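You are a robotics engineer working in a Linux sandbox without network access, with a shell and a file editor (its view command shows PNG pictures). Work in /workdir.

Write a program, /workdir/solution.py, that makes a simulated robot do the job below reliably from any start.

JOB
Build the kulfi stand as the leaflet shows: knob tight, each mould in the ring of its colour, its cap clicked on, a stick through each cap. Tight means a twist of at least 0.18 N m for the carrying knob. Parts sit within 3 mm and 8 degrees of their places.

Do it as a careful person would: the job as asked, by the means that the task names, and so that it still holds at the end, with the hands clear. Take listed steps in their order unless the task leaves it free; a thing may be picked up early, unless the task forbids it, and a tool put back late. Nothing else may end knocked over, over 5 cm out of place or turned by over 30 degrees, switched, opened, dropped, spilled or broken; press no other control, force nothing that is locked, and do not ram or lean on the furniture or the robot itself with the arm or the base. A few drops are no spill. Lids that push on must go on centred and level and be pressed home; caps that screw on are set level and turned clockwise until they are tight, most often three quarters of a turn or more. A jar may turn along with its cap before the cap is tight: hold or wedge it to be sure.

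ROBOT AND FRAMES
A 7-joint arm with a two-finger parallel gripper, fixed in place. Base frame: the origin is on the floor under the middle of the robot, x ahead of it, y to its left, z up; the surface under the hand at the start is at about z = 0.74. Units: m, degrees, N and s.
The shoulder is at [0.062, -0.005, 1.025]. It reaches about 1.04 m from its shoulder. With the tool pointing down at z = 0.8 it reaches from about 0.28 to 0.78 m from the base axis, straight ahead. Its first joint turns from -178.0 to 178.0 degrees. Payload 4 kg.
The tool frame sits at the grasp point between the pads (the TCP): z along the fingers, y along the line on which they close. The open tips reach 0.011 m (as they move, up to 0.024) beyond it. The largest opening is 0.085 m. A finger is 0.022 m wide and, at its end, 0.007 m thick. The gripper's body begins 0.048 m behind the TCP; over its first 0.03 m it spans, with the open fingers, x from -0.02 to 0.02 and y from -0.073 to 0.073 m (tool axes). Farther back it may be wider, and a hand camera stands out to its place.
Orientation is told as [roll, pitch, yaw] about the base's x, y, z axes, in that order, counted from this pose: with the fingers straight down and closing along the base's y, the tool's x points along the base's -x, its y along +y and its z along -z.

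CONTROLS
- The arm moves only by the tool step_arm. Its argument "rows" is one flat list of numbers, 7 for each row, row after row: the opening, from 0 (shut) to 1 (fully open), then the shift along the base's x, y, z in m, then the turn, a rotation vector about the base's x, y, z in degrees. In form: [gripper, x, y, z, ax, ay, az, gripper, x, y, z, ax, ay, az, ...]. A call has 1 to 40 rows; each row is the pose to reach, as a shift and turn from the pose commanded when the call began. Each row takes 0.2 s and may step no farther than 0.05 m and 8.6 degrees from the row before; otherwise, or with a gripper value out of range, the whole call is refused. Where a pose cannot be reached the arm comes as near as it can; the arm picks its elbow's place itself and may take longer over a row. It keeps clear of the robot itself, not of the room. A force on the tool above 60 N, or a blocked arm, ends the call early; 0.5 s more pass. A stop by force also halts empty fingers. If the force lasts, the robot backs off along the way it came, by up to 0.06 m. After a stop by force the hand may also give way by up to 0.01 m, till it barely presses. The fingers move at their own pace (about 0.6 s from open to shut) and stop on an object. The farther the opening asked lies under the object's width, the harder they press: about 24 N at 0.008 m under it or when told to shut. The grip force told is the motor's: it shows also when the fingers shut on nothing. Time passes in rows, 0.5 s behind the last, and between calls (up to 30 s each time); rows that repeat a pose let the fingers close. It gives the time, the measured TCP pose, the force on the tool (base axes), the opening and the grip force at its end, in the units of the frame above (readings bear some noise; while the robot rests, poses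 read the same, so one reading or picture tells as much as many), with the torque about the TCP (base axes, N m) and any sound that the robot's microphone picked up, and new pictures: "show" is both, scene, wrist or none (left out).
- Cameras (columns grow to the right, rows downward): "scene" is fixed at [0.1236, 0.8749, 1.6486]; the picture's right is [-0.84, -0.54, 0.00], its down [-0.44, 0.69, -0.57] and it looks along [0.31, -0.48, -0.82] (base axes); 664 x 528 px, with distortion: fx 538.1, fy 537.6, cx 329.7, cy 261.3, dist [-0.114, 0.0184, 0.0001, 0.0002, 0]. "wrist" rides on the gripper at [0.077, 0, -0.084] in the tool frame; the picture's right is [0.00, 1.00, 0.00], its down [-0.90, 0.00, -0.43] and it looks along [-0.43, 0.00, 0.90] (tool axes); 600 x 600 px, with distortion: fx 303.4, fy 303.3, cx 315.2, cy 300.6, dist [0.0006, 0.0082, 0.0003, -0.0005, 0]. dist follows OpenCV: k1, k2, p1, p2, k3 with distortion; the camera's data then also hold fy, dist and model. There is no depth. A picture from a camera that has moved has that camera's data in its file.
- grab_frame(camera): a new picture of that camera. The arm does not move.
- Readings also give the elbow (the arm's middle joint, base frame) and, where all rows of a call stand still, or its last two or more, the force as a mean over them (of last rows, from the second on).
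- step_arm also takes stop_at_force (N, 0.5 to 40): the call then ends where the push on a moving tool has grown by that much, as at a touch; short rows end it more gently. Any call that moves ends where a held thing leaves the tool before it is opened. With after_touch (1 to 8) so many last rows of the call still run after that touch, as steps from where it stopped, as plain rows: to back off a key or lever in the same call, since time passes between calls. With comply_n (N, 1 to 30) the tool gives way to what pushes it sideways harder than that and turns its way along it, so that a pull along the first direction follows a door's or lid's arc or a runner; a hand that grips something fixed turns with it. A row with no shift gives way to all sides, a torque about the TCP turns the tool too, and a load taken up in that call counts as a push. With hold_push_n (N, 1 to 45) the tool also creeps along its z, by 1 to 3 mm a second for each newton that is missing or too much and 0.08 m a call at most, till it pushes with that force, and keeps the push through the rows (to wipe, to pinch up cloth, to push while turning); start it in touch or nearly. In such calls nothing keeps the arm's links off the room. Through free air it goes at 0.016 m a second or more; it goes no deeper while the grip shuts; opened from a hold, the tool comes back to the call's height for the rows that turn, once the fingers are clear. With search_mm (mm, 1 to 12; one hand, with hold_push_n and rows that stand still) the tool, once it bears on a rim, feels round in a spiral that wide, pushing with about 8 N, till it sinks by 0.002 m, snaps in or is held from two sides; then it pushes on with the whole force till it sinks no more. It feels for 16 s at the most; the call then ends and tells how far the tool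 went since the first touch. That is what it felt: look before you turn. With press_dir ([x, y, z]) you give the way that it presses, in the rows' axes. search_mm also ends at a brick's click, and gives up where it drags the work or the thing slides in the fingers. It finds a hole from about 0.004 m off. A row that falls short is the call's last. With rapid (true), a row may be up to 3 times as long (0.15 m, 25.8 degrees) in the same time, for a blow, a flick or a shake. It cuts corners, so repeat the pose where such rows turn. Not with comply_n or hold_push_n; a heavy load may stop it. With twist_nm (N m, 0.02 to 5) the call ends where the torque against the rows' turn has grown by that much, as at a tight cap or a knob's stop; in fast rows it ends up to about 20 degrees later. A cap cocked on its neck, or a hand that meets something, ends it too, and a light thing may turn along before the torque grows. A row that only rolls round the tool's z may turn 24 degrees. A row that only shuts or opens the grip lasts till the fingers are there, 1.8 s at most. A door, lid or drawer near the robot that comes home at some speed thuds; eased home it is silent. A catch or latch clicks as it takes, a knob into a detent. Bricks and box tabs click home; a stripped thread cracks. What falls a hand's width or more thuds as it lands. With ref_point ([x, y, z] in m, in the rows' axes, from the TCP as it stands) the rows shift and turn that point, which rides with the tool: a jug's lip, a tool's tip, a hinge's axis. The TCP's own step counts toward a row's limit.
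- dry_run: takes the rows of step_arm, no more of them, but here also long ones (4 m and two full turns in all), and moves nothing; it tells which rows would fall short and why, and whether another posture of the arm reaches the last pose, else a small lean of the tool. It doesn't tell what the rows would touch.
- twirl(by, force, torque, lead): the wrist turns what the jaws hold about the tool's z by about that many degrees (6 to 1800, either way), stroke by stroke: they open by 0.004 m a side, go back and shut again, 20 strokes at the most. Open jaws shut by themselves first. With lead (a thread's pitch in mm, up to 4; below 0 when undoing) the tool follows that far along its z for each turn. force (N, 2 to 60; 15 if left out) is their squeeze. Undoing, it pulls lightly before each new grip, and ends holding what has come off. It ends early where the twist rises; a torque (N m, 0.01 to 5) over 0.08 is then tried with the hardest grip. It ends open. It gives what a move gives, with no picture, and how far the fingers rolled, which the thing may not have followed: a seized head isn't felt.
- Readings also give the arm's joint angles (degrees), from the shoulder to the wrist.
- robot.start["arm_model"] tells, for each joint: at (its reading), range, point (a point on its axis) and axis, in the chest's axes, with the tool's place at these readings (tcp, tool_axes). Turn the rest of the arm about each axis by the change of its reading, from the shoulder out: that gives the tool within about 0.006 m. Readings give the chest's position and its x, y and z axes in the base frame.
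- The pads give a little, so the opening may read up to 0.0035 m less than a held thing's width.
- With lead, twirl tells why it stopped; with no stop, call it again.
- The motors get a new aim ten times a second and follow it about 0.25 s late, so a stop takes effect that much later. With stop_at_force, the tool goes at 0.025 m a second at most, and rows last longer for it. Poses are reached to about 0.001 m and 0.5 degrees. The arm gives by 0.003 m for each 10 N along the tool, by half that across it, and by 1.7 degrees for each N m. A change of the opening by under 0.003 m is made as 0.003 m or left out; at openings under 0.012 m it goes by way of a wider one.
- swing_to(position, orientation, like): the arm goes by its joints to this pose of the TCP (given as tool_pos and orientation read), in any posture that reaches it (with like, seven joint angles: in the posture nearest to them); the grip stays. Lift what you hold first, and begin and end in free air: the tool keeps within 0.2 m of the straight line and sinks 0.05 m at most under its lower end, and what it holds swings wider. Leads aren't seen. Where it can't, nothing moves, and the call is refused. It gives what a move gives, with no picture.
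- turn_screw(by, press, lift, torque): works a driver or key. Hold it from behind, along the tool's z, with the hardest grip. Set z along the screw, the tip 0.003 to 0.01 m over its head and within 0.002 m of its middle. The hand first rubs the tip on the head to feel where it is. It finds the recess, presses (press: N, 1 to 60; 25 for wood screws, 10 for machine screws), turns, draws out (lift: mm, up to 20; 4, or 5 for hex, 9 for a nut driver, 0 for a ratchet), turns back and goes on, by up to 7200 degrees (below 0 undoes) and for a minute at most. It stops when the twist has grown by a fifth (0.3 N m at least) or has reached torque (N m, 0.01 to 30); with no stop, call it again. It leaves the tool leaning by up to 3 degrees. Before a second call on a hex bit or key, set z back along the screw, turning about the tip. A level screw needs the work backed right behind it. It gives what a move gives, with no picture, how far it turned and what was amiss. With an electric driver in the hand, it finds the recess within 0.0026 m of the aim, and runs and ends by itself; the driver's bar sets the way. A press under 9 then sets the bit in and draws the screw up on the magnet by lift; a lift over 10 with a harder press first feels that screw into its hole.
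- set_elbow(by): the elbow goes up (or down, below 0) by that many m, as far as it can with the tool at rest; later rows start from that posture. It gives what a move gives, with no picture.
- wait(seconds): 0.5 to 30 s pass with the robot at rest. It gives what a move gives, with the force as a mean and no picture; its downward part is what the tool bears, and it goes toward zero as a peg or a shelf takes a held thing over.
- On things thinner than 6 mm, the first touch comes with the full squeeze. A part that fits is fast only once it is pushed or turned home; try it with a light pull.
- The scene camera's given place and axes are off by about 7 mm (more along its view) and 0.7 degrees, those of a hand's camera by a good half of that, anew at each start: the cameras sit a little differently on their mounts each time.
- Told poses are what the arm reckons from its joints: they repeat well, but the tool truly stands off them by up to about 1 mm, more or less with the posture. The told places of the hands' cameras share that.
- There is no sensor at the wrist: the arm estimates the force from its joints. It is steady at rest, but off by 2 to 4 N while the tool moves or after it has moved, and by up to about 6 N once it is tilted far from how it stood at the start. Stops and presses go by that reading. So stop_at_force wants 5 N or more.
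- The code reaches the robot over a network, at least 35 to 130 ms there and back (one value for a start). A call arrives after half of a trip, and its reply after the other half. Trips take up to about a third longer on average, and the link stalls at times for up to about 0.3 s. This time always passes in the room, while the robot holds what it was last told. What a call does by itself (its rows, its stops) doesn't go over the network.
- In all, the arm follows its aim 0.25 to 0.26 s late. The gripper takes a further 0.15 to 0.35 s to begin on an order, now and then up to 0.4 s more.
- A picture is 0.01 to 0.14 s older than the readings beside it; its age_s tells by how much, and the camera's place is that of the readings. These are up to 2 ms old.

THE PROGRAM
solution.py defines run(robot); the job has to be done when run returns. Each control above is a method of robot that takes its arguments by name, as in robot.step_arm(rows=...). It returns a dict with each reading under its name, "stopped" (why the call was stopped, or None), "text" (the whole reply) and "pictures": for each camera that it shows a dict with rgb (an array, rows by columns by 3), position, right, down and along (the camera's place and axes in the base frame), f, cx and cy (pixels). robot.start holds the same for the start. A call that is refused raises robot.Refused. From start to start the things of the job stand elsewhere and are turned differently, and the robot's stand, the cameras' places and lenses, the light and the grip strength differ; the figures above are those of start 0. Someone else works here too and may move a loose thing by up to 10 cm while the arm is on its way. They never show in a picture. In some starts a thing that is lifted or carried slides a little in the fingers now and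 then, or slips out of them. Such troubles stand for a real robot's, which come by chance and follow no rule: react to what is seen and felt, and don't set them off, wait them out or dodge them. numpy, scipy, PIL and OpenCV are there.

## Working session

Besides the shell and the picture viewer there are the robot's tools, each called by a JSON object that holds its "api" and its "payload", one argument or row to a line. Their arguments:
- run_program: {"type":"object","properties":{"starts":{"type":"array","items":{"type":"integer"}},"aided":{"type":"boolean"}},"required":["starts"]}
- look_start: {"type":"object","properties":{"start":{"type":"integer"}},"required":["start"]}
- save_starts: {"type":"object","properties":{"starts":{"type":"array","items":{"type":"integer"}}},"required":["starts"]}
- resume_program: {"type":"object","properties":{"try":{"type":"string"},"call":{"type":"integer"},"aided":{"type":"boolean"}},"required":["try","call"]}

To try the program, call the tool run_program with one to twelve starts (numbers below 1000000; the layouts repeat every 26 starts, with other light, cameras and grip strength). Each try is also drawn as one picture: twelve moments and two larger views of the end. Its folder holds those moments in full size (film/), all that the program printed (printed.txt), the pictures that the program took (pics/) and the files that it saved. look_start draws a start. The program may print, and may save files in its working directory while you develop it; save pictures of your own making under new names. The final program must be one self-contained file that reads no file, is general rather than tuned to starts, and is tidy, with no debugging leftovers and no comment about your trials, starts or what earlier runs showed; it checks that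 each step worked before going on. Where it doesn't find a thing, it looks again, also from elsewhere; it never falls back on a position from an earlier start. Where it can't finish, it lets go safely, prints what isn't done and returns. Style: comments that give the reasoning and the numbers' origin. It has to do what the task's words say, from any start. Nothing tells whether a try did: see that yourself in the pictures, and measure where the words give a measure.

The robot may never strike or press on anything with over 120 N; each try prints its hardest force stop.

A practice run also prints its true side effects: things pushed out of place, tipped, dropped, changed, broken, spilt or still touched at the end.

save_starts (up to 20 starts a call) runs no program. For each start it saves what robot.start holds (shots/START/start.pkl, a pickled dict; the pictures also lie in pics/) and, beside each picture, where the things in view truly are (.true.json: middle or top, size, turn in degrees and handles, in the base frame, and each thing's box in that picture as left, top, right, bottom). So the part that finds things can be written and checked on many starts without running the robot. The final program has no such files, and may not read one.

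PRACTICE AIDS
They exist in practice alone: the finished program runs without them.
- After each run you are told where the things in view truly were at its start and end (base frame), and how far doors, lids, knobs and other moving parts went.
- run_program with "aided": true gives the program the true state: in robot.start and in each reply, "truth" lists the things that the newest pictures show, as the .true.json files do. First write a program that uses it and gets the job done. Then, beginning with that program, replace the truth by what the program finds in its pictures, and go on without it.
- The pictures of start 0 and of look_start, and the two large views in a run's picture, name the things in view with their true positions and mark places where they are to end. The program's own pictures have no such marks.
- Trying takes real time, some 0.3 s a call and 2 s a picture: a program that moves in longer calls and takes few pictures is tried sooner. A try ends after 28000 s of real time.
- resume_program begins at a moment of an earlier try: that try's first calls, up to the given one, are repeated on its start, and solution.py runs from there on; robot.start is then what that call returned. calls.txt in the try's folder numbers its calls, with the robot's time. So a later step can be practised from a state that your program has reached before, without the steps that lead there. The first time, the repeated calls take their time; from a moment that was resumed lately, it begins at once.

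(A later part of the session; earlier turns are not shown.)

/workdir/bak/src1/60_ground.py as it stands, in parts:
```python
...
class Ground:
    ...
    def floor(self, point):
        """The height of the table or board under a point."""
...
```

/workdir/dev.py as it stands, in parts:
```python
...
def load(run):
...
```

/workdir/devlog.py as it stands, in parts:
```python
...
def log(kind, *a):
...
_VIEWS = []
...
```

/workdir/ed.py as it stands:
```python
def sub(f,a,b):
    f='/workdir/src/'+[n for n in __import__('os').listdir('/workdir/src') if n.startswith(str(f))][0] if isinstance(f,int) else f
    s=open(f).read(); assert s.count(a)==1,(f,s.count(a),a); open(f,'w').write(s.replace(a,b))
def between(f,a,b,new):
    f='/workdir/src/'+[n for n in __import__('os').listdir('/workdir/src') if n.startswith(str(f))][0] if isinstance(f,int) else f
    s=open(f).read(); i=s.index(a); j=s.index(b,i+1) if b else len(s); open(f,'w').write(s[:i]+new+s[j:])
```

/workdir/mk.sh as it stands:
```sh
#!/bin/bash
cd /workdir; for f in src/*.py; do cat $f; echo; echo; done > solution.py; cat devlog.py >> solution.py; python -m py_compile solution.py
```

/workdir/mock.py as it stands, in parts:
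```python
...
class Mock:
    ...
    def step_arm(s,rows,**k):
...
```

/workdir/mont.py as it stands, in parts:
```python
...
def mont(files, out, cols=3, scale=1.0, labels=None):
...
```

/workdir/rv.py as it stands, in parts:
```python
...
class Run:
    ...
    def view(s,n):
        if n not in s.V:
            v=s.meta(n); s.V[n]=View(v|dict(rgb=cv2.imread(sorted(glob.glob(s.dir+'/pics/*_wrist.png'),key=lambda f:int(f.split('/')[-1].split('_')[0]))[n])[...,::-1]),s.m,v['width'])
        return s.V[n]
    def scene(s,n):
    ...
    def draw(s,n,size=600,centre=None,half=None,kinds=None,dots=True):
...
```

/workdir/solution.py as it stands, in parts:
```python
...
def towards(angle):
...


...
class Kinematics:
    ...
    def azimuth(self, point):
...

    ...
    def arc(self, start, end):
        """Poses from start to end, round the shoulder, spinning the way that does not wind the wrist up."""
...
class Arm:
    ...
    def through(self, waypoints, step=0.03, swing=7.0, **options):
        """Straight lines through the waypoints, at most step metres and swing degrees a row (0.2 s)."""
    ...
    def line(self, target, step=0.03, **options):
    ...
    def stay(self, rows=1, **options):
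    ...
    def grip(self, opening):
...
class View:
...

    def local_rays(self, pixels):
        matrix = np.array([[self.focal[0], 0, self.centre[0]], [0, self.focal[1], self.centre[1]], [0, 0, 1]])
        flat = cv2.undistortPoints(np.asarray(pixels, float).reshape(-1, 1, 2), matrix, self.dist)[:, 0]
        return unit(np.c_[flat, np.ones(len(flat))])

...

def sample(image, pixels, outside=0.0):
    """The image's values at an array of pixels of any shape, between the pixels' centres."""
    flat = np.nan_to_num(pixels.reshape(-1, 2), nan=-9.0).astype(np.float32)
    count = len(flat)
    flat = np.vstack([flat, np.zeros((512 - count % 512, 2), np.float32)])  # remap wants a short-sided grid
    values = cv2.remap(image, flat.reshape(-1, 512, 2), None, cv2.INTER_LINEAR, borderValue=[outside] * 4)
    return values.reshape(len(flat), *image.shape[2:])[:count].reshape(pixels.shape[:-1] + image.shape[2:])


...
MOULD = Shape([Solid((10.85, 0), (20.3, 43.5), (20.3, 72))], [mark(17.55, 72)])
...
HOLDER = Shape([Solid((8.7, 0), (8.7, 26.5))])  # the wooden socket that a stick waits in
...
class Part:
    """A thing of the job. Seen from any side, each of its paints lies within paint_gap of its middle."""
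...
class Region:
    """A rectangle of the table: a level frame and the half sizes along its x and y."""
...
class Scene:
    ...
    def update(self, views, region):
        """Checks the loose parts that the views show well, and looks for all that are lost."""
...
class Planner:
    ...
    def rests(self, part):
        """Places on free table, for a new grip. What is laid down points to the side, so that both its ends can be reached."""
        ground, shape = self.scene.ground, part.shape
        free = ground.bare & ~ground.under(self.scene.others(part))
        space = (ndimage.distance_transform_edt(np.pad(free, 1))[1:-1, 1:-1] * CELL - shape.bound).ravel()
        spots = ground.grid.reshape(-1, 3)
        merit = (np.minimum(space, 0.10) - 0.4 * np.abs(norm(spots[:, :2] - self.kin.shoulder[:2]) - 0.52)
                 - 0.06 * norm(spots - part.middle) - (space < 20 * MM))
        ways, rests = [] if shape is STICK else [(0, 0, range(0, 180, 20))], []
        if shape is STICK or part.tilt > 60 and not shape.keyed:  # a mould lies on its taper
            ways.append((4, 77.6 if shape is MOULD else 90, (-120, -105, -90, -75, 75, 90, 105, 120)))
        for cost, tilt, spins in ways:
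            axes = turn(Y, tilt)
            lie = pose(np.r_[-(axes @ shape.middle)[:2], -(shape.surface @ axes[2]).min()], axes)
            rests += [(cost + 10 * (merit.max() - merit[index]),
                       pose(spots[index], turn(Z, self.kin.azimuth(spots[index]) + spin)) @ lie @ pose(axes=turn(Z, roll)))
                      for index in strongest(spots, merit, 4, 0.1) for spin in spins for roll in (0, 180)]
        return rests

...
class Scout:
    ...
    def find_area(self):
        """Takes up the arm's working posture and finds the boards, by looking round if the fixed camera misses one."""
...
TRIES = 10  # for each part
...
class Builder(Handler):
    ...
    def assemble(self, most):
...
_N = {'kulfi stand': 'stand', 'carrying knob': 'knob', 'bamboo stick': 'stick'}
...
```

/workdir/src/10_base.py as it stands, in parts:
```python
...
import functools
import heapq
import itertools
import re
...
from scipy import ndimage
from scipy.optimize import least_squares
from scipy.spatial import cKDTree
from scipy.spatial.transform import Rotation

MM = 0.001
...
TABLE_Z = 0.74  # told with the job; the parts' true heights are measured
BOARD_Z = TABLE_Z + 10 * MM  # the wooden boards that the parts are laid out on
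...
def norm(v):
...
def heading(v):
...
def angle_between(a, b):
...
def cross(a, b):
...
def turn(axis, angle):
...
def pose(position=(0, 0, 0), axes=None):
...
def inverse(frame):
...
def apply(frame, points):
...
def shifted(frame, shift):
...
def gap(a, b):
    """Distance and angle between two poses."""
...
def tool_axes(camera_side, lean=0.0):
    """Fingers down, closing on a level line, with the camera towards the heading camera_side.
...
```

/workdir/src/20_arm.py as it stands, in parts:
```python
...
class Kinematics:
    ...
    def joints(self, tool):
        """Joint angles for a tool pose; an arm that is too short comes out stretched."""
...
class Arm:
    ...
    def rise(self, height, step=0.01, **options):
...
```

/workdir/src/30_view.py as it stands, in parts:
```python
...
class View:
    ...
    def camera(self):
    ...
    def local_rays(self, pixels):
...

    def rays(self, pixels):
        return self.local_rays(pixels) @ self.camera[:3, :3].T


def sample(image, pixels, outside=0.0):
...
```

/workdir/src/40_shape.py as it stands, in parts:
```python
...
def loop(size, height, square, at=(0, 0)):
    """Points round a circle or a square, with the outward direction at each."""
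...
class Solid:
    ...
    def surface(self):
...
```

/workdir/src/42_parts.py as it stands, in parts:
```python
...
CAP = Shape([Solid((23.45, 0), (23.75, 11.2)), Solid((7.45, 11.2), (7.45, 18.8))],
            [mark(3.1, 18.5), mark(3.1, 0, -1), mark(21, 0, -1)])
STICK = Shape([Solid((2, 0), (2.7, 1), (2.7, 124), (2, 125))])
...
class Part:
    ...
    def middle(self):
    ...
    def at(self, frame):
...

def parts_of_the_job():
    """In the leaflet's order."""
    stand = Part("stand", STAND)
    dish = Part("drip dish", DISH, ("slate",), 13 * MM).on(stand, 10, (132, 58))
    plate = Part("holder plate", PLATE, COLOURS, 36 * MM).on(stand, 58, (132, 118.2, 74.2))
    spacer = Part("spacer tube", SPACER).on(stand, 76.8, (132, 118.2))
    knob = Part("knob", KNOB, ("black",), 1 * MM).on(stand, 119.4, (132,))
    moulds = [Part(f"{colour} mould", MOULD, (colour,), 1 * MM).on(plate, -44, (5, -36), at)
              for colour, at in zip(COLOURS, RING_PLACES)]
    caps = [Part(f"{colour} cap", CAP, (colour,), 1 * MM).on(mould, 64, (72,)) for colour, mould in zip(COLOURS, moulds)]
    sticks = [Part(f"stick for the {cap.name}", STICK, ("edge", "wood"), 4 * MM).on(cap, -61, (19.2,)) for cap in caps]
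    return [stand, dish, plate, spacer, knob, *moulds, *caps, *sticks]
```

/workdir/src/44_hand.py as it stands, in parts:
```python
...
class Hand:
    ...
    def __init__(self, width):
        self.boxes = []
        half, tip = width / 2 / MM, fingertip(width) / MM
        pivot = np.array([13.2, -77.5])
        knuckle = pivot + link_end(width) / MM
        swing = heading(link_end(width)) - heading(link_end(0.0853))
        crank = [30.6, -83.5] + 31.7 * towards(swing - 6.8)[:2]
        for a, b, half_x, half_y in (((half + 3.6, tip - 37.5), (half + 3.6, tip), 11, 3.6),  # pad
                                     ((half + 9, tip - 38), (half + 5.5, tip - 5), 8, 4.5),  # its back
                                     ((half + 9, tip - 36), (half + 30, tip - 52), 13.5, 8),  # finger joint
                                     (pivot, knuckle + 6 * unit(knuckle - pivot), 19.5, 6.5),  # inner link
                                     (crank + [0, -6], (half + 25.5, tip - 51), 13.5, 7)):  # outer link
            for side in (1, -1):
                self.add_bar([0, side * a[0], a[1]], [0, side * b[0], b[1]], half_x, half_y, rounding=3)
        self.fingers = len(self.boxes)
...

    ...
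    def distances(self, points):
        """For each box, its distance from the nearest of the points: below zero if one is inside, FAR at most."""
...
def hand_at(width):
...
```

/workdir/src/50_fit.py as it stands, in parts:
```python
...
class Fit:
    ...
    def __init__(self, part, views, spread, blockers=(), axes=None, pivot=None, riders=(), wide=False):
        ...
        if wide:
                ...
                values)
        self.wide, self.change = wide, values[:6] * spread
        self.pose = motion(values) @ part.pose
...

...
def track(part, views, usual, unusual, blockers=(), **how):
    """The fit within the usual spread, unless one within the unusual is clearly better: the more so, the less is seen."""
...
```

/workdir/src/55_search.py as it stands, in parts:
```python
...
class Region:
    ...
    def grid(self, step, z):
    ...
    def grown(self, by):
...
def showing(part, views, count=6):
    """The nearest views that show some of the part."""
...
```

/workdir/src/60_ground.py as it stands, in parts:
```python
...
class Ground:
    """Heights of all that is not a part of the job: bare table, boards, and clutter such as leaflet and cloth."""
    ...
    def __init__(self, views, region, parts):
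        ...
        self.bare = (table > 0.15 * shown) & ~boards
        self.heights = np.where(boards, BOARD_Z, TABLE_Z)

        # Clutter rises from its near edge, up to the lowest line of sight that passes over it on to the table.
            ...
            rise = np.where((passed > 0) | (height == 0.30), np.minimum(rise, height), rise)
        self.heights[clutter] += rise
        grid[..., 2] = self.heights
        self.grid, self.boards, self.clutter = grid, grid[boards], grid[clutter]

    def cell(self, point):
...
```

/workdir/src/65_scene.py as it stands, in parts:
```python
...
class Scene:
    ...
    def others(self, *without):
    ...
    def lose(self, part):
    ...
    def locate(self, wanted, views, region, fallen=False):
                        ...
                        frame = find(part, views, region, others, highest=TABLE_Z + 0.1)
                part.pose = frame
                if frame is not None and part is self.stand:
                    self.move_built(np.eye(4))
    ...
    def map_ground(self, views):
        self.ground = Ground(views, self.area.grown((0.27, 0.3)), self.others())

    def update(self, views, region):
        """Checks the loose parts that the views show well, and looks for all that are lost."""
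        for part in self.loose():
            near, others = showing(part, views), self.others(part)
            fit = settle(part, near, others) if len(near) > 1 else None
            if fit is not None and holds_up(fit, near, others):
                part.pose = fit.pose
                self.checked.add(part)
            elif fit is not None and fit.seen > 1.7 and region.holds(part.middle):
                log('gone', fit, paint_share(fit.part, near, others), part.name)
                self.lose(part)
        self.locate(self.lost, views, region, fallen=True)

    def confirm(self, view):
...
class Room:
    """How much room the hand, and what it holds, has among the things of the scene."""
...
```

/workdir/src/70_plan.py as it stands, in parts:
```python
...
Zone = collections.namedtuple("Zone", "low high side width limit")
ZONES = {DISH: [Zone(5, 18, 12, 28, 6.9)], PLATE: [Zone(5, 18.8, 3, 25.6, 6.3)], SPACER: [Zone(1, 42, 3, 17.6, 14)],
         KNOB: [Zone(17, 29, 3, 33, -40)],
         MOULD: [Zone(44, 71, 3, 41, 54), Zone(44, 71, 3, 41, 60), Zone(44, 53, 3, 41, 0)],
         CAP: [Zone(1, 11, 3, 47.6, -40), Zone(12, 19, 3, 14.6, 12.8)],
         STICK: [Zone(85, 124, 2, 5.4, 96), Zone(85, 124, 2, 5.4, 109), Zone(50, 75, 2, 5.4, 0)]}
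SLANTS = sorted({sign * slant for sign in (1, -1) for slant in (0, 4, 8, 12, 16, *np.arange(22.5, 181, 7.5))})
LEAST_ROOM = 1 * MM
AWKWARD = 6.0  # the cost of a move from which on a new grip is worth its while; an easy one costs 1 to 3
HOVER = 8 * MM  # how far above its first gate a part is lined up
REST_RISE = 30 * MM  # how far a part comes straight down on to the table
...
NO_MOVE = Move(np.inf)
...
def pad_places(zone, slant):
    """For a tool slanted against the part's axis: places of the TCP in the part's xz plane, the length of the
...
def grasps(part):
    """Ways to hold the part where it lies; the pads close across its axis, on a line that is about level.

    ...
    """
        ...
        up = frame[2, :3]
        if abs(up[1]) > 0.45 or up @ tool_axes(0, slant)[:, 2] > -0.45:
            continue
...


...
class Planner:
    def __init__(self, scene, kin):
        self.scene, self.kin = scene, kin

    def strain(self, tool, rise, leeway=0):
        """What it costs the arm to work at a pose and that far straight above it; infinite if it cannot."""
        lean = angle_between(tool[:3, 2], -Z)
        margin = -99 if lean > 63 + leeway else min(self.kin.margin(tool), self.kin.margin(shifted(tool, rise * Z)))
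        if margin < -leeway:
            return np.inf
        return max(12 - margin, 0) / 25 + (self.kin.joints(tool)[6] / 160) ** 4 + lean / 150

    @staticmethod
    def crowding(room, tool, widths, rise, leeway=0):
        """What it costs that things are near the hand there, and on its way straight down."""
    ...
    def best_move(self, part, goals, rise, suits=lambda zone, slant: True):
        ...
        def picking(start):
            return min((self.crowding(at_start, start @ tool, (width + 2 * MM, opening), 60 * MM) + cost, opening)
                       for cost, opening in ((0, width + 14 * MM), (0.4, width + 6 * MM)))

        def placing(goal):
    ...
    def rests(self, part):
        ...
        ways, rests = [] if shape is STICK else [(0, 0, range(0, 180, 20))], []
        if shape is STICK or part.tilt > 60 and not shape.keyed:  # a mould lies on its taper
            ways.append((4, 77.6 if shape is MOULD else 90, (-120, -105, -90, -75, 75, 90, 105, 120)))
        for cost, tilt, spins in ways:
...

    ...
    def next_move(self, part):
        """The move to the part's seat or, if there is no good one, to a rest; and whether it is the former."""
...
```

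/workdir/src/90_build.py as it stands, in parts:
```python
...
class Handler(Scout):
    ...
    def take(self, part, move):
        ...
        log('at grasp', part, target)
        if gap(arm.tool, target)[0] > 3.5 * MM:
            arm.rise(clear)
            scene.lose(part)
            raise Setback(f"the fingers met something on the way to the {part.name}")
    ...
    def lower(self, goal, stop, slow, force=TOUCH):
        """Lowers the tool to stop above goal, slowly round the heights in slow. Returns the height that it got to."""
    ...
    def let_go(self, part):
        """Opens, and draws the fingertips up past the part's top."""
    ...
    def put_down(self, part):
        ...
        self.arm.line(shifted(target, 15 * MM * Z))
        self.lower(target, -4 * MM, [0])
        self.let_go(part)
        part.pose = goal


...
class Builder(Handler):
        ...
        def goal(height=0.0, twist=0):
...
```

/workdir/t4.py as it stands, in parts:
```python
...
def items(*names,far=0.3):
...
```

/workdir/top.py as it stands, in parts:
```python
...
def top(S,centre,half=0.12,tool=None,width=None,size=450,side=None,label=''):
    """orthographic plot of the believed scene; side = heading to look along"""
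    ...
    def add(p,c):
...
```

```bash
cd /workdir && export OMP_NUM_THREADS=1 OPENBLAS_NUM_THREADS=1 && cat > e.py <<'EOF'
from ed import *
sub(10,"import heapq\n","")
sub(10,"from scipy.optimize import least_squares\nfrom scipy.spatial import cKDTree\n","")
sub(30,'''
    def rays(self, pixels):
        return self.local_rays(pixels) @ self.camera[:3, :3].T
''','')
sub(50,"self.wide, self.change = wide, values[:6] * spread","self.change = values[:6] * spread")
# fixtures
sub(42,'''def parts_of_the_job():''','''def sockets_beside(holders, away):
    """Points on top of the four low rings and the peg that share a board with the holders. Wood on wood, they show
    too faintly to be searched for; their places (mm from the holders' middle) and sizes have 1.5 mm to spare."""
    places = np.array([holder.pose[:3, 3] for holder in holders])
    across = cross(np.linalg.svd(places - places.mean(0))[2][0], Z)
    loops = [loop(size * MM, 9 * MM, False, (185 * MM, (52.5 - 70 * n) * MM)) for n in range(4) for size in (12.5, 19)]
    loops += [loop(6.5 * MM, height * MM, False, (0, -97.5 * MM)) for height in (8, 16)]
    board = pose(places.mean(0), turn(Z, heading(across * (across @ away))))
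    return apply(board, np.vstack([points for points, _ in loops]))


def parts_of_the_job():''')
sub(65,'''        self.ground = Ground(views, self.area.grown((0.27, 0.3)), self.others())
''','''        self.ground = Ground(views, self.area.grown((0.27, 0.3)), self.others())
        if len(self.holders) == 4:
            self.ground.boards = np.vstack([self.ground.boards, sockets_beside(self.holders, self.area.frame[:3, 0])])

    def grounded(self, part, views):
        """Where a fit has come out below the table or a board, it is made again with the part resting on that."""
        points = apply(part.pose, part.shape.surface)
        sunk = ((TABLE_Z if self.ground is None else self.ground.floor[self.ground.cell(points)]) - points[:, 2]).max()
        if sunk < 1 * MM:
            return part.pose
        raised, spin = part.at(shifted(part.pose, sunk * Z)), part.shape.keyed or 45 < part.tilt < 135
        log('grounded', part.name, sunk / MM)
        return track(raised, showing(raised, views) or views, (2, 2, 0, 0, 0, 2 * spin), (4, 4, 0, 0, 0, 3 * spin),
                     self.others(part)).pose
''')
sub(65,"                part.pose = frame\n","                part.pose = None if frame is None else self.grounded(part.at(frame), views)\n")
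sub(65,"""                part.pose = fit.pose
                self.checked.add(part)""","""                part.pose = self.grounded(fit.part, views)
                self.checked.add(part)""")
sub(60,"        self.heights = np.where(boards, BOARD_Z, TABLE_Z)\n","        self.floor = np.where(ndimage.binary_erosion(boards, iterations=3), BOARD_Z, TABLE_Z)  # where that is certain\n")
sub(60,"""        self.heights[clutter] += rise
        grid[..., 2] = self.heights
""","""        grid[boards, 2] = BOARD_Z
        grid[clutter, 2] += rise
""")
# zones, leans, misses
sub(70,"Zone(44, 53, 3, 41, 0)],","Zone(44, 53, 3, 41, 0), Zone(6, 18, 3, 32, -20)],")
sub(70,"Zone(50, 75, 2, 5.4, 0)]}","Zone(50, 75, 2, 5.4, 0), Zone(72, 97, 2, 5.4, 0)]}")
sub(70,"LEAST_ROOM = 1 * MM\n","LEAST_ROOM = 1 * MM\nMOST_LEAN = 69  # of the tool; beyond that the gripper's plug meets the table before the fingers do\n")
sub(70,"up @ tool_axes(0, slant)[:, 2] > -0.45:","angle_between(tool_axes(0, slant)[:, 2], -up) > MOST_LEAN:")
sub(70,"lean > 63 + leeway","lean > MOST_LEAN + leeway")
sub(70,"""        self.scene, self.kin = scene, kin
""","""        self.scene, self.kin = scene, kin
        self.misses = np.zeros((0, 3))  # where the fingertips were meant to be in grips that failed

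    def note_miss(self, tool, opening):
        self.misses = np.vstack([self.misses, apply(tool, hand_at(opening).tips)])

    def doubt(self, tool, opening):
        \"\"\"What it costs that a grip is like one that failed, which tells of something there that is not known.\"\"\"
        return 2 * np.exp(-(norm(apply(tool, hand_at(opening).tips)[:, None] - self.misses) / (12 * MM)) ** 2).sum()
""")
sub(70,"""            return min((self.crowding(at_start, start @ tool, (width + 2 * MM, opening), 60 * MM) + cost, opening)
""","""            return min((self.crowding(at_start, start @ tool, (width + 2 * MM, opening), 60 * MM) + cost
                        + self.doubt(start @ tool, opening), opening)
""")
sub(44,"        pivot = np.array([13.2, -77.5])\n","        self.tips = np.array([[0, half + 3.6, tip], [0, -half - 3.6, tip]]) * MM\n        pivot = np.array([13.2, -77.5])\n")
sub(90,"""        if gap(arm.tool, target)[0] > 3.5 * MM:
            arm.rise(clear)
""","""        if gap(arm.tool, target)[0] > 2.5 * MM:
            self.planner.note_miss(target, move.opening)
        if gap(arm.tool, target)[0] > 3.5 * MM:
            arm.rise(clear)
""")
sub(70,"""        if shape is STICK or part.tilt > 60 and not shape.keyed:  # a mould lies on its taper
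""","""        if shape is CAP and part.tilt > 60:  # it does not stay on its edge; let go at under 67 degrees, it tips upright
            ways += [(cost, tilt, range(0, 360, 15)) for cost, tilt in ((2, 30), (3, 45), (4, 52), (5, 57), (15, 180))]
        elif shape is STICK or part.tilt > 60 and not shape.keyed:  # a mould lies on its taper
""")
sub(90,"""        self.lower(target, -4 * MM, [0])
        self.let_go(part)
        part.pose = goal
""","""        tipping = part.shape is CAP and 10 < part.at(goal).tilt < 90
        self.lower(target, (0.5 if tipping else -4) * MM, [0])  # its thin rim is not pressed
        self.let_go(part)
        part.pose = goal
        if tipping:
            self.scene.lose(part)
""")
EOF
python e.py && grep -n "heights\b" src/60_ground.py src/65_scene.py src/70_plan.py src/80_look.py; cat >> devlog.py <<'EOF'
_PLANS = []
_nm = Planner.next_move
def _n(self, part):
    _VIEWS.append(dict(_VIEWS[-1] if _VIEWS else {}, n=1000 + _CALLS[0], call=_CALLS[0], poses=[p.pose for p in self.scene.parts], built=[p.name for p in self.scene.built], holders=[h.pose for h in self.scene.holders], held=None))
    return _nm(self, part)
Planner.next_move = _n
EOF
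cat > t46.py <<'EOF'
from top import *
for run,n,name in (('020_start63',72,'green cap'),('019_start37',86,'red cap'),('019_start39',67,'red cap'),('019_start41',123,'green cap'),('019_start45',78,'green cap'),('019_start50',75,'green cap')):
    R=Run(run); S=R.scene(n); p=S.by[name]
    if p.middle[2]<.745: p.pose=shifted(p.pose,.008*Z)
    t=time.time(); m,f=Planner(S,R.K).next_move(p)
    print(run,p.middle,round(p.tilt),f,round(m.cost,1),m is not NO_MOVE and (round(angle_between((m.start@m.tool)[:3,2],-Z)),round(angle_between((m.goal@m.tool)[:3,2],-Z)),round(p.at(m.goal).tilt),R.K.joints(m.start@m.tool).round(),R.K.joints(m.goal@m.tool).round()),round(time.time()-t))
R=Run('019_start29'); S=R.scene(204)
for name in ('blue mould','yellow mould'):
    p=S.by[name]; m,f=Planner(S,R.K).next_move(p); print(name,f,m.cost,m.width,m is not NO_MOVE and p.at(m.goal).tilt)
S.ground.boards=np.vstack([S.ground.boards,sockets_beside(S.holders,S.area.frame[:3,0])]); p=S.by['stick for the green cap']; m,f=Planner(S,R.K).next_move(p); print(f,m.cost)
cv2.imwrite('v/a.png',top(S,p.middle,tool=None if m is NO_MOVE else m.start@m.tool,width=m.opening))
EOF
python t46.py
```

```text
020_start63 [0.681 0.273 0.75 ] 180 False 20.3 (38, 38, 180, array([  7.,  64.,   0.,  64., -46.,  57., -69.]), array([53., 71.,  0., 48., 19., 94., 29.])) 15
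019_start37 [0.561 0.521 0.752] 180 False 20.4 (52, 52, 180, array([ 61.,  60.,   0.,  90., 107.,  37.,  37.]), array([  19.,   54.,    0.,  118., -101.,   51.,  -10.])) 7
019_start39 [0.633 0.031 0.753] 156 False 9.9 (43, 68, 45, array([-14.,  74.,   0.,  42., -32.,  94., -44.]), array([-68.,  76.,   0.,  65., -53.,  90., 147.])) 25
019_start41 [0.788 0.159 0.75 ] 180 False 19.8 (45, 45, 180, array([ -4.,  66.,   0.,  67., -64.,  45., -70.]), array([-59.,  51.,   0., 117., -98.,  42., -18.])) 6
019_start45 [0.619 0.183 0.761] 173 False 20.5 (18, 23, 180, array([  9.,  49.,   0.,  87., -26.,  38.,  66.]), array([ 46.,  46.,   0., 102., -42.,  33., 109.])) 28
019_start50 [ 0.234 -0.657  0.76 ] 170 False 21.4 (35, 45, 180, array([-86.,  53.,   0.,  88., -65.,  25.,  94.]), array([-62.,  61.,   0.,  79., -44.,  69., 141.])) 25
blue mould True inf None False
yellow mould True inf None False
False 8.11881915798163
```

```bash
cd /workdir && export OMP_NUM_THREADS=1 OPENBLAS_NUM_THREADS=1 && cat > t46.py <<'EOF'
from top import *
def show(R,S,p):
    t=time.time(); m,f=Planner(S,R.K).next_move(p)
    print(p.name,p.middle,round(p.tilt),f,round(m.cost,1),m is not NO_MOVE and (round(angle_between((m.start@m.tool)[:3,2],-Z)),round(angle_between((m.goal@m.tool)[:3,2],-Z)),round(p.at(m.goal).tilt),R.K.joints(m.start@m.tool).round(),R.K.joints(m.goal@m.tool).round()),round(time.time()-t)); return m
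def why(R,S,p):
    P=Planner(S,R.K); room=Room(S,[p],p); c=collections.Counter()
    for (zone,slant,place,spin),starts in grasps(p).items():
        tool=pose(axes=turn(Z,spin))@pose(pad_places(zone,slant)[0][place],tool_axes(0,slant))
        for _,st in starts:
            T=st@tool; w=zone.width*MM
            if not np.isfinite(P.strain(T,.045)): c[zone.low,zone.limit,'reach']+=1; continue
            hits=[o.name for o in S.others() if min(hand_at(x).distances(apply(inverse(T),apply(o.pose,o.shape.surface))).min() for x in (w+.002,w+.006))<(.0002 if o is p else .001)]
            hits+=[k for k in ('clutter','boards') if hand_at(w+.006).distances(apply(inverse(T),getattr(S.ground,k))).min()<.001]
            c[zone.low,zone.limit,' '.join(hits) or ('ok' if np.isfinite(P.crowding(room,T,(w+.002,w+.006),.06)) else 'way/floor')]+=1
    print({k:v for k,v in sorted(c.items()) if k[2].count(' ')<3})
if __name__=='__main__':
  for run,n,name in (('019_start37',86,'red cap'),):
    R=Run(run); S=R.scene(n); p=S.by[name]
    p.pose=show(R,S,p).goal; show(R,S,p)
    room=Room(S,[p])
    for sl in (112.5,120,-120,-127.5,-135):
        pl,b,_=pad_places(ZONES[CAP][0],sl); i=b.argmax(); T=pose(pl[i],tool_axes(0,sl)); print(sl,pl[i],b[i].round(1),[round(apply(pose([0,0,-(CAP.surface@turn(Y,t*np.sign(sl))[2]).min()],turn(Y,t*np.sign(sl)))@T,hand_at(.048).corners)[2:,:,2].min()/MM) for t in (180,-45,-52,-57,45,52,57)])
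  R=Run('019_start29'); S=R.scene(204)
  for name in ('blue mould','yellow mould'): why(R,S,S.by[name])
EOF
python t46.py
```

```text
red cap [0.561 0.521 0.752] 180 False 20.4 (52, 52, 180, array([ 61.,  60.,   0.,  90., 107.,  37.,  37.]), array([  19.,   54.,    0.,  118., -101.,   51.,  -10.])) 7
red cap [0.415 0.38  0.749] 180 False 19.5 (45, 45, 180, array([  23.,   51.,    0.,  118., -102.,   42.,  -15.]), array([ 23.,  51.,   0., 117., -98.,  42., -17.])) 6
112.5 [-0.011  0.     0.001] 8.8 [-40, -323, -332, -336, 7, 14, 15]
120 [-0.01  0.    0.  ] 8.8 [-23, -333, -337, -336, -10, 7, 14]
-120 [0.01 0.   0.  ] 8.8 [4, -333, -337, -336, -52, -33, -20]
-127.5 [ 0.009  0.    -0.001] 8.8 [5, -339, -336, -337, -69, -51, -38]
-135 [ 0.009  0.    -0.002] 8.9 [5, -338, -338, -335, -84, -68, -56]
{(6, -20, 'reach'): 214, (6, -20, 'yellow mould'): 6, (6, -20, 'yellow mould clutter'): 24, (44, 0, 'reach'): 232, (44, 0, 'yellow mould clutter'): 26, (44, 54, 'holder plate'): 4, (44, 54, 'reach'): 168, (44, 60, 'holder plate'): 8, (44, 60, 'reach'): 148}
{(6, -20, 'boards'): 24, (6, -20, 'holder boards'): 1, (6, -20, 'holder plate'): 10, (6, -20, 'holder plate boards'): 34, (6, -20, 'reach'): 149, (44, 0, 'holder plate'): 1, (44, 0, 'reach'): 192, (44, 54, 'reach'): 142, (44, 60, 'reach'): 123}
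```

```bash
cd /workdir && cat > e3.py <<'EOF'
def log(*a): pass
def run(robot):
    B = Builder(robot); arm, kin = B.arm, B.kin
    B.find_area()
    az = kin.azimuth(B.scene.area.frame[:3, 3]); spot = np.r_[(kin.shoulder + 0.36 * towards(az - 15))[:2], TABLE_Z]
    def truth(name):
        arm.stay(2, show='wrist'); T = [t for t in arm.reply['truth'] if t['name'] == name]
        if not T: arm.stay(show='scene'); T = [t for t in arm.reply['truth'] if t['name'] == name]
        return T[0] if T else None
    def go(t, h=0.2):
        arm.rise(max(TABLE_Z + h - arm.aim[2, 3], 0.001), .03); up = pose([*t[:2, 3], arm.aim[2, 3]], t[:3, :3])
        arm.through(kin.arc(arm.aim, up) + [up, shifted(t, .015 * Z)]); arm.line(t, 4 * MM, stop_at_force=8)
    caps = [t for t in robot.start['truth'] if 'cap' in t['name']]
    tests = [(45, 1), (52, 14), (57, 5), (45, 27), (62, 1), (52, 14), (57, 5), (66, 1), (52, 14), (45, 27), (57, 10), (62, 5), (52, 14), (57, 5), (90, .7), (90, .7), (90, .7)]
    for n, c in enumerate(caps):
        name = c['name']; arm.grip(.03)
        go(pose(np.array(c['centre']) + .028 * Z, tool_axes(kin.azimuth(c['centre'])))); arm.grip(.004)
        go(pose(spot + .0385 * Z, tool_axes(az))); arm.grip(.062); arm.rise(.05)
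        while tests:
            t = truth(name)
            if not t or t['tilt'] > 10 or t['centre'][2] < .745: break
            tilt, h = tests.pop(0); mid = np.array(t['centre']) - .0045 * Z; cap = pose(mid - .0055 * Z, turn(Z, az + 90))
            A = tool_axes(az + 90, -25); g = pose(mid + .003 * Z - .017 * A[:, 2], A)
            g = shifted(g, (TABLE_Z + .0012 - apply(g, hand_at(.048).corners[:2])[..., 2].min()) * Z)
            arm.grip(.062); go(g, .07); arm.grip(.038); w = arm.width; held = inverse(arm.tool) @ cap
            goal = pose(spot, turn(Z, az + 90 + 7 * (len(tests) % 4)) @ turn(Y, -tilt))
            goal = shifted(goal, (TABLE_Z + h * MM - apply(goal, CAP.surface)[:, 2].min()) * Z)
            go(goal @ inverse(held), .07); b = truth(name); arm.grip(.056); a = truth(name); arm.rise(.06); e = truth(name)
            print(name[0], tilt, h, round(w, 3), *[x and (x['centre'][2], x['tilt']) for x in (b, a, e)], b and e and (np.subtract(e['centre'], b['centre'])[:2] / MM).round())
        spot = np.r_[(kin.shoulder + 0.36 * towards(az + 20 * n + 5))[:2], TABLE_Z]
    arm.rise(.15)
EOF
(for f in src/*.py; do cat $f; echo; echo; done; cat e3.py) > solution.py; python chk.py | head
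```

```text
unused global run
method unused View local_rays
attr never read other 931
attr never read other 931
```

{"api": "run_program", "payload": {
  "starts": [11],
  "aided": true
}}

```text
start 11: the program ran to its end; ended at 422 s after 260 calls; force stops 0; side effects: none; picture: runs/021_start11/film.png
truly, at the start (base frame, m): kulfi stand middle [0.668, 0.367, 0.806], turned -90.0 degrees; drip dish middle [0.757, 0.557, 0.759], turned -90.0 degrees; holder plate middle [0.55, 0.682, 0.767], turned -69.0 degrees; spacer tube middle [0.547, 0.042, 0.771], turned 121.0 degrees; red mould middle [0.762, 0.05, 0.786], turned -93.0 degrees; bamboo stick middle [0.584, 0.2, 0.812], turned -93.0 degrees; yellow mould middle [0.739, 0.197, 0.786], turned 109.0 degrees; bamboo stick middle [0.583, 0.165, 0.812], turned -93.0 degrees; green mould middle [0.793, -0.026, 0.786], turned 177.0 degrees; bamboo stick middle [0.581, 0.13, 0.812], turned -93.0 degrees; blue mould middle [0.765, 0.12, 0.786], turned -93.0 degrees; bamboo stick middle [0.579, 0.095, 0.812], turned -93.0 degrees; carrying knob middle [0.581, -0.032, 0.766], turned -136.0 degrees; red mould cap middle [0.635, 0.22, 0.76], turned 47.0 degrees; yellow mould cap middle [0.688, -0.045, 0.76], turned -100.0 degrees; green mould cap middle [0.681, 0.125, 0.76], turned -93.0 degrees
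truly, at the end (base frame, m): kulfi stand middle [0.668, 0.367, 0.806], turned -90.0 degrees; drip dish middle [0.757, 0.557, 0.759], turned -90.0 degrees; holder plate middle [0.55, 0.682, 0.767], turned -69.0 degrees; red mould middle [0.675, 0.087, 0.761], turned 107.0 degrees; bamboo stick middle [0.385, 0.026, 0.812], turned -41.0 degrees; yellow mould middle [0.318, 0.044, 0.758], turned 141.0 degrees; bamboo stick middle [0.409, 0.001, 0.812], turned -52.0 degrees; green mould middle [0.725, 0.042, 0.758], turned -86.0 degrees; bamboo stick middle [0.433, -0.025, 0.812], turned -49.0 degrees; blue mould middle [0.609, 0.089, 0.768], turned -18.0 degrees; carrying knob middle [0.548, -0.137, 0.766], turned -91.0 degrees; red mould cap middle [0.392, 0.104, 0.756], turned 103.0 degrees; green mould cap middle [0.292, 0.261, 0.721], turned 75.0 degrees; blue mould cap middle [0.554, -0.008, 0.76], turned -48.0 degrees; mould board middle [0.519, 0.007, 0.759], turned -47.0 degrees
r 45 1 0.048 (0.79, 45) (0.76, 0) (0.76, 0) [-12.  11.]
r 52 14 0.047 (0.777, 52) (0.757, 20) (0.757, 20) [-23.  17.]
y 57 5 0.047 (0.77, 50) (0.75, 0) (0.75, 0) [-17.  12.]
y 45 27 0.048 (0.791, 45) (0.75, 0) (0.75, 0) [-26.  38.]
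y 62 1 0.048 (0.766, 62) (0.75, 0) (0.75, 0) [-8. 24.]
y 52 14 0.047 (0.779, 52) (0.75, 0) (0.75, 0) [-20.  18.]
y 57 5 0.048 (0.77, 57) (0.75, 0) (0.75, 0) [-26.  13.]
y 66 1 0.047 (0.766, 66) (0.75, 0) (0.75, 0) [-19.  11.]
y 52 14 0.048 (0.778, 52) (0.75, 0) (0.75, 0) [-14.  24.]
y 45 27 0.048 (0.79, 45) (0.75, 0) (0.75, 0) [-36.  31.]
y 57 10 0.047 (0.774, 57) (0.75, 0) (0.75, 0) [-20.  23.]
y 62 5 0.048 (0.77, 62) (0.75, 0) (0.75, 0) [-25.  19.]
y 52 14 0.047 (0.778, 52) (0.75, 0) (0.75, 0) [-13.  22.]
y 57 5 0.048 (0.77, 57) (0.75, 0) (0.75, 0) [-17.  24.]
y 90 0.7 0.048 (0.764, 90) (0.722, 180) (0.724, 106) [ 29. -22.]
g 90 0.7 0.047 (0.764, 90) (0.73, 180) (0.721, 107) [ 12. -20.]
```

```bash
cd /workdir && export OMP_NUM_THREADS=1 OPENBLAS_NUM_THREADS=1 && cat > e.py <<'EOF'
from ed import *
between(30,"\n    def local_rays","\n\ndef sample","")
between(70,"        ways, rests = [] if shape is STICK","            rests += [","""        ways, rests = [] if shape is STICK else [(0, 0, 0, range(0, 180, 20))], []
        if shape is CAP and part.tilt > 60:
            # The hand cannot turn it right over, and on its edge it does not stay. But let go with a tilt of under
            # 67 degrees, where its middle is over its rim, it tips upright; a few mm of lift make room for the camera.
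            ways += [(*way, range(0, 360, 15)) for way in ((2, 30, 1), (3, 45, 1), (4, 57, 5), (6, 57, 15), (15, 180, 0))]
        elif shape is STICK or part.tilt > 60 and not shape.keyed:  # a mould lies on its taper
            ways.append((4, 77.6 if shape is MOULD else 90, 0, (-120, -105, -90, -75, 75, 90, 105, 120)))
        for cost, tilt, lift, spins in ways:
            axes = turn(Y, tilt)
            lie = pose(np.r_[-(axes @ shape.middle)[:2], lift * MM - (shape.surface @ axes[2]).min()], axes)
""")
sub(90,"""        self.lower(target, (0.5 if tipping else -4) * MM, [0])  # its thin rim is not pressed
""","""        self.lower(target, 0 if tipping else -4 * MM, [0])
""")
EOF
python e.py; cat > t47.py <<'EOF'
from t46 import *
for run,n,name in (('020_start63',72,'green cap'),('019_start37',86,'red cap'),('019_start50',75,'green cap')):
    R=Run(run); S=R.scene(n); p=S.by[name]
    if p.middle[2]<.745: p.pose=shifted(p.pose,.008*Z)
    p.pose=show(R,S,p).goal
    if p.tilt>90: show(R,S,p)
EOF
python t47.py; cat > res.py <<'EOF'
"""python res.py RUN CALL 'part names,...' : solution.py that resumes after that call (a view with an empty hand) and builds these parts."""
import pickle,sys,base64,zlib,os,glob
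run,call,names=sys.argv[1],int(sys.argv[2]),sys.argv[3].split(',')
d=pickle.load(open(f'runs/{run}/dev.pkl','rb')); v=[v for v in d['views'] if v['call']<=call and not v['held']][-1]
d['start'].pop('truth',None)
blob=base64.b64encode(zlib.compress(pickle.dumps(dict(d,views=None,snaps=None,v=v))))
os.system('./mk.sh')
open('solution.py','a').write(f'''
import base64, zlib
_D = pickle.loads(zlib.decompress(base64.b64decode({blob!r})))
def _build(self):
    d, v, S = _D, _D['v'], self.scene
    self.mount.__dict__.update(d['mount']); self.arm.opening = min(self.arm.width, .085)
    for p, T in zip(S.parts, v['poses']): p.pose = T
    S.built = [p for nm in v['built'] for p in S.parts if p.name == nm]; S.holders = [Part('holder', HOLDER).at(T) for T in v['holders']]
    self.fastened = set(S.built); S.lost = dict.fromkeys(p for p in S.parts if p.pose is None)
    S.area = Region(d['area']['frame'], d['area']['half'])
    g = d['ground']; G = S.ground = Ground.__new__(Ground); G.__dict__.update(g); G.region = Region(g['region']['frame'], g['region']['half'])
    if 'floor' not in g:
        G.floor = np.where(ndimage.binary_erosion(abs(G.grid[..., 2] - BOARD_Z) < 1e-6, iterations=3), BOARD_Z, TABLE_Z)
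        G.boards = np.vstack([G.boards, sockets_beside(S.holders, S.area.frame[:3, 0])])
    for p in S.lost:
        T = [t for t in v['truth'] if p.name.startswith(_N.get(t['name'], t['name'].replace('mould cap', 'cap'))) and ('stick' not in p.name or t['tilt'] > 10)]
        if T: S.lost[p] = np.array(T[0]['centre'])
    nxt = self.next_part
    def only(tries, most):
        if all(any(p.name == n for p in S.built) for n in {names!r}) or self.held is None and sum(tries.values()) > {int(sys.argv[4]) if len(sys.argv)>4 else 12}: return None
        return nxt(tries, most)
    self.next_part = only; self.assemble(TRIES)
Builder.build = _build
_run2 = run
def run(robot):
    robot.start = dict(_D['start'], **robot.step_arm(rows=[min(robot.start['width'] / .085, 1), 0, 0, 0, 0, 0, 0], show='wrist')); _run2(robot)
''')
print('resume at call',v['call'])
EOF
python res.py 020_start63 372 "green cap"
```

```text
green cap [0.681 0.273 0.75 ] 180 False 20.3 (38, 38, 180, array([  7.,  64.,   0.,  64., -46.,  57., -69.]), array([53., 71.,  0., 48., 19., 94., 29.])) 14
green cap [0.45  0.345 0.749] 180 False 11.0 (68, 56, 57, array([  68.,   81.,    0.,   51.,   47.,  100., -144.]), array([  12.,   54.,    0.,  119., -100.,   54.,   -8.])) 5
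red cap [0.561 0.521 0.752] 180 False 11.6 (68, 55, 57, array([  71.,   78.,    0.,   57.,   76.,   71., -132.]), array([ 16.,  55.,   0., 119., -99.,  54.,  -8.])) 5
green cap [ 0.234 -0.657  0.76 ] 170 False 14.3 (63, 56, 57, array([-100.,   81.,    0.,   42.,  -61.,   84.,  114.]), array([-69.,  54.,   0., 119., -99.,  54.,  -8.])) 17
resume at call 370
```

{"api": "resume_program", "payload": {
  "try": "020_start63",
  "call": 370,
  "aided": true
}}

```text
start 63: the program ran to its end; ended at 1305 s after 207 calls; force stops 0; side effects: none; picture: runs/022_start63/film.png
truly, at the start (base frame, m): kulfi stand middle [0.668, 0.367, 0.806], turned -90.0 degrees; drip dish middle [0.757, 0.557, 0.759], turned -90.0 degrees; holder plate middle [0.55, 0.682, 0.767], turned -69.0 degrees; spacer tube middle [0.547, 0.042, 0.771], turned 121.0 degrees; red mould middle [0.762, 0.05, 0.786], turned -93.0 degrees; bamboo stick middle [0.584, 0.2, 0.812], turned -93.0 degrees; yellow mould middle [0.739, 0.197, 0.786], turned 109.0 degrees; bamboo stick middle [0.583, 0.165, 0.812], turned -93.0 degrees; green mould middle [0.793, -0.026, 0.786], turned 177.0 degrees; bamboo stick middle [0.581, 0.13, 0.812], turned -93.0 degrees; blue mould middle [0.765, 0.12, 0.786], turned -93.0 degrees; bamboo stick middle [0.579, 0.095, 0.812], turned -93.0 degrees; carrying knob middle [0.581, -0.032, 0.766], turned -136.0 degrees; red mould cap middle [0.635, 0.22, 0.76], turned 47.0 degrees; yellow mould cap middle [0.688, -0.045, 0.76], turned -100.0 degrees; green mould cap middle [0.681, 0.125, 0.76], turned -93.0 degrees
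truly, at the end (base frame, m): kulfi stand middle [0.667, 0.368, 0.806], turned -91.0 degrees; drip dish middle [0.667, 0.368, 0.759], turned -92.0 degrees; holder plate middle [0.667, 0.368, 0.807], turned -92.0 degrees; spacer tube middle [0.667, 0.367, 0.838], turned 130.0 degrees; red mould middle [0.633, 0.405, 0.79], turned -117.0 degrees; bamboo stick middle [0.584, 0.2, 0.812], turned -93.0 degrees; yellow mould middle [0.63, 0.333, 0.79], turned 123.0 degrees; bamboo stick middle [0.583, 0.165, 0.812], turned -93.0 degrees; green mould middle [0.702, 0.331, 0.79], turned -95.0 degrees; bamboo stick middle [0.581, 0.13, 0.812], turned -93.0 degrees; blue mould middle [0.704, 0.403, 0.79], turned -96.0 degrees; bamboo stick middle [0.579, 0.095, 0.812], turned -93.0 degrees; carrying knob middle [0.667, 0.368, 0.876], turned -121.0 degrees; red mould cap middle [0.633, 0.405, 0.827], turned 3.0 degrees; yellow mould cap middle [0.63, 0.333, 0.827], turned -82.0 degrees; green mould cap middle [0.476, 0.362, 0.721], turned -92.0 degrees
Not done: green cap, stick for the blue cap, stick for the green cap, stick for the yellow cap, stick for the red cap.
```

```bash
cd /workdir; ls runs/022_start63/pics | wc -l; sed 's/  */ /g' runs/022_start63/log.txt | grep -v "TRUTH" | head -30 | cut -c1-150
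```

```text
148
 814.0 around green cap F [ 1.6 -0.2 1. ]
 825.0 find green cap [0.3 0.67 0.93 3.28] [679. 273. 742.] 168
 825.0 grounded green cap 8.39 F [0. 0.2 0.5]
 825.0 == green cap REST cost 12.7 slant -112 w 48/62 tcp [14. 0. -8.] call 9
 847.9 close pic 5 [ 0.1 -0.2 -0.1 -0. -0.7 0. ] sup 0.62/0.63 seen 1.0 err [-1.5 -0.3 0.6] tilt 168.4/175 0.87
 850.0 close pic 6 [ 0.5 -0.1 -0.4 9. -3.9 0. ] sup 0.71/0.58 seen 2.0 err [-1. -0.4 0.2] tilt 169.3/175 0.86
 852.4 call 14 stopped in row 8: FORCE
 852.4 at grasp [-0.06 0.49 12.73] F [ 2.3 -1.7 0.6]
 853.6 SETBACK the fingers met something on the way to the green cap F [ 1.7 -0.6 -3.6]
 853.6 around green cap F [ 1.7 -0.6 -3.6]
 870.3 find green cap [0.29 0.68 0.96 3.27] [680. 275. 743.] 161
 870.3 grounded green cap 8.63 F [-2. -0.2 -0.6]
 870.3 == green cap REST cost 21.2 slant 172 w 48/62 tcp [-2. 0. -5.] call 25
 906.7 close pic 11 [-0.2 -0.1 -0.5 -0.7 -0.4 0. ] sup 0.47/0.51 seen 1.0 err [-0.9 2. 0.7] tilt 162.1/175 0.99
 908.8 close pic 12 [ 0.1 -0.4 0.3 -1.2 0.7 0. ] sup 0.40/0.44 seen 2.0 err [-0.9 1.6 1. ] tilt 163.2/175 0.99
 911.6 at grasp [-0.68 -0.18 -0.23] F [ 1.3 -1.5 -0.8]
 913.0 closed 47.6 26.9 F [ 0.8 -1.8 0.7]
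 923.4 held pic 13 [ 4.6 0.8 4. -0.1 10.7 0. ] sup 0.32/0.06 seen 0.7 err [-1.4 -1.4 -7.7] tilt 168.9/100
 926.4 call 37 stopped in row 6: FORCE
 926.4 lowered -4.0 [-0.56 -0.15 6.09] F [-0.6 -0.1 2.3]
 929.1 == green cap REST cost 11.0 slant -112 w 48/62 tcp [12. 0. -3.] call 39
 943.4 close pic 14 [-0.4 0.3 0. 0. 0. 0. ] sup 0.06/0.08 seen 1.0 err [-26.3 -18.7 28.4] tilt 180.0/107 0.0
 943.4 SETBACK something has been moved F [-2.8 -1.7 -1.8]
 943.4 around green cap F [-2.8 -1.7 -1.8]
1078.5 == red cap final cost 2.7 slant 0 w 15/29 tcp [ 0. 0. 37.] call 103
1097.2 close pic 41 [0.6 0.3 0.2 0. 0. 0. ] sup 0.77/0.77 seen 1.0 err [ 0.6 -0.1 0.3] tilt 0.0/0 0.99
1099.3 close pic 42 [ 0. -0. 0.2 0. 0. 0. ] sup 0.70/0.70 seen 1.9 err [ 0.6 -0.1 0.5] tilt 0.0/0 0.99
1101.1 at grasp [ 0.71 -0.12 -0.12] F [0.3 0.2 0.3]
1102.7 closed 14.4 23.4 F [0.2 0.2 0.4]
1111.7 held pic 43 [ 0.2 0.1 -0.3 0.1 0.1 0. ] sup 0.67/0.67 seen 0.7 err [0.6 0.1 0.4] tilt 0.1/0
```

```bash
cd /workdir && export OMP_NUM_THREADS=1 OPENBLAS_NUM_THREADS=1 && ls runs/022_start63/pics | sed -n '1,3p;60,72p' | tr '\n' ' '; python - <<'EOF'
from ed import *
sub('/workdir/rv.py',"key=lambda f:int(f.split('/')[-1].split('_')[0]))[n])","key=lambda f:int(f.split('/')[-1].split('_')[0]))[n-1-max(w['n'] for w in s.d['views'] if w['n']<1000)])")
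EOF
cat > t48.py <<'EOF'
from rv import *
R=Run('022_start63')
ims=[R.draw(5,400,half=70),R.draw(6,400,half=50),R.draw(11,400,half=45,dots=False),R.draw(12,400,half=45,dots=False),R.draw(12,400,half=45),R.draw(13,400,half=60,dots=False)]
mont(ims,'v/a.png',3)
EOF
python t48.py
```

```text
417_wrist.json 417_wrist.png 418_wrist.json 499_wrist.png 501_wrist.json 501_wrist.png 503_wrist.json 503_wrist.png 506_wrist.json 506_wrist.png 509_wrist.json 509_wrist.png 511_wrist.json 511_wrist.png 514_wrist.json 514_wrist.png 
```

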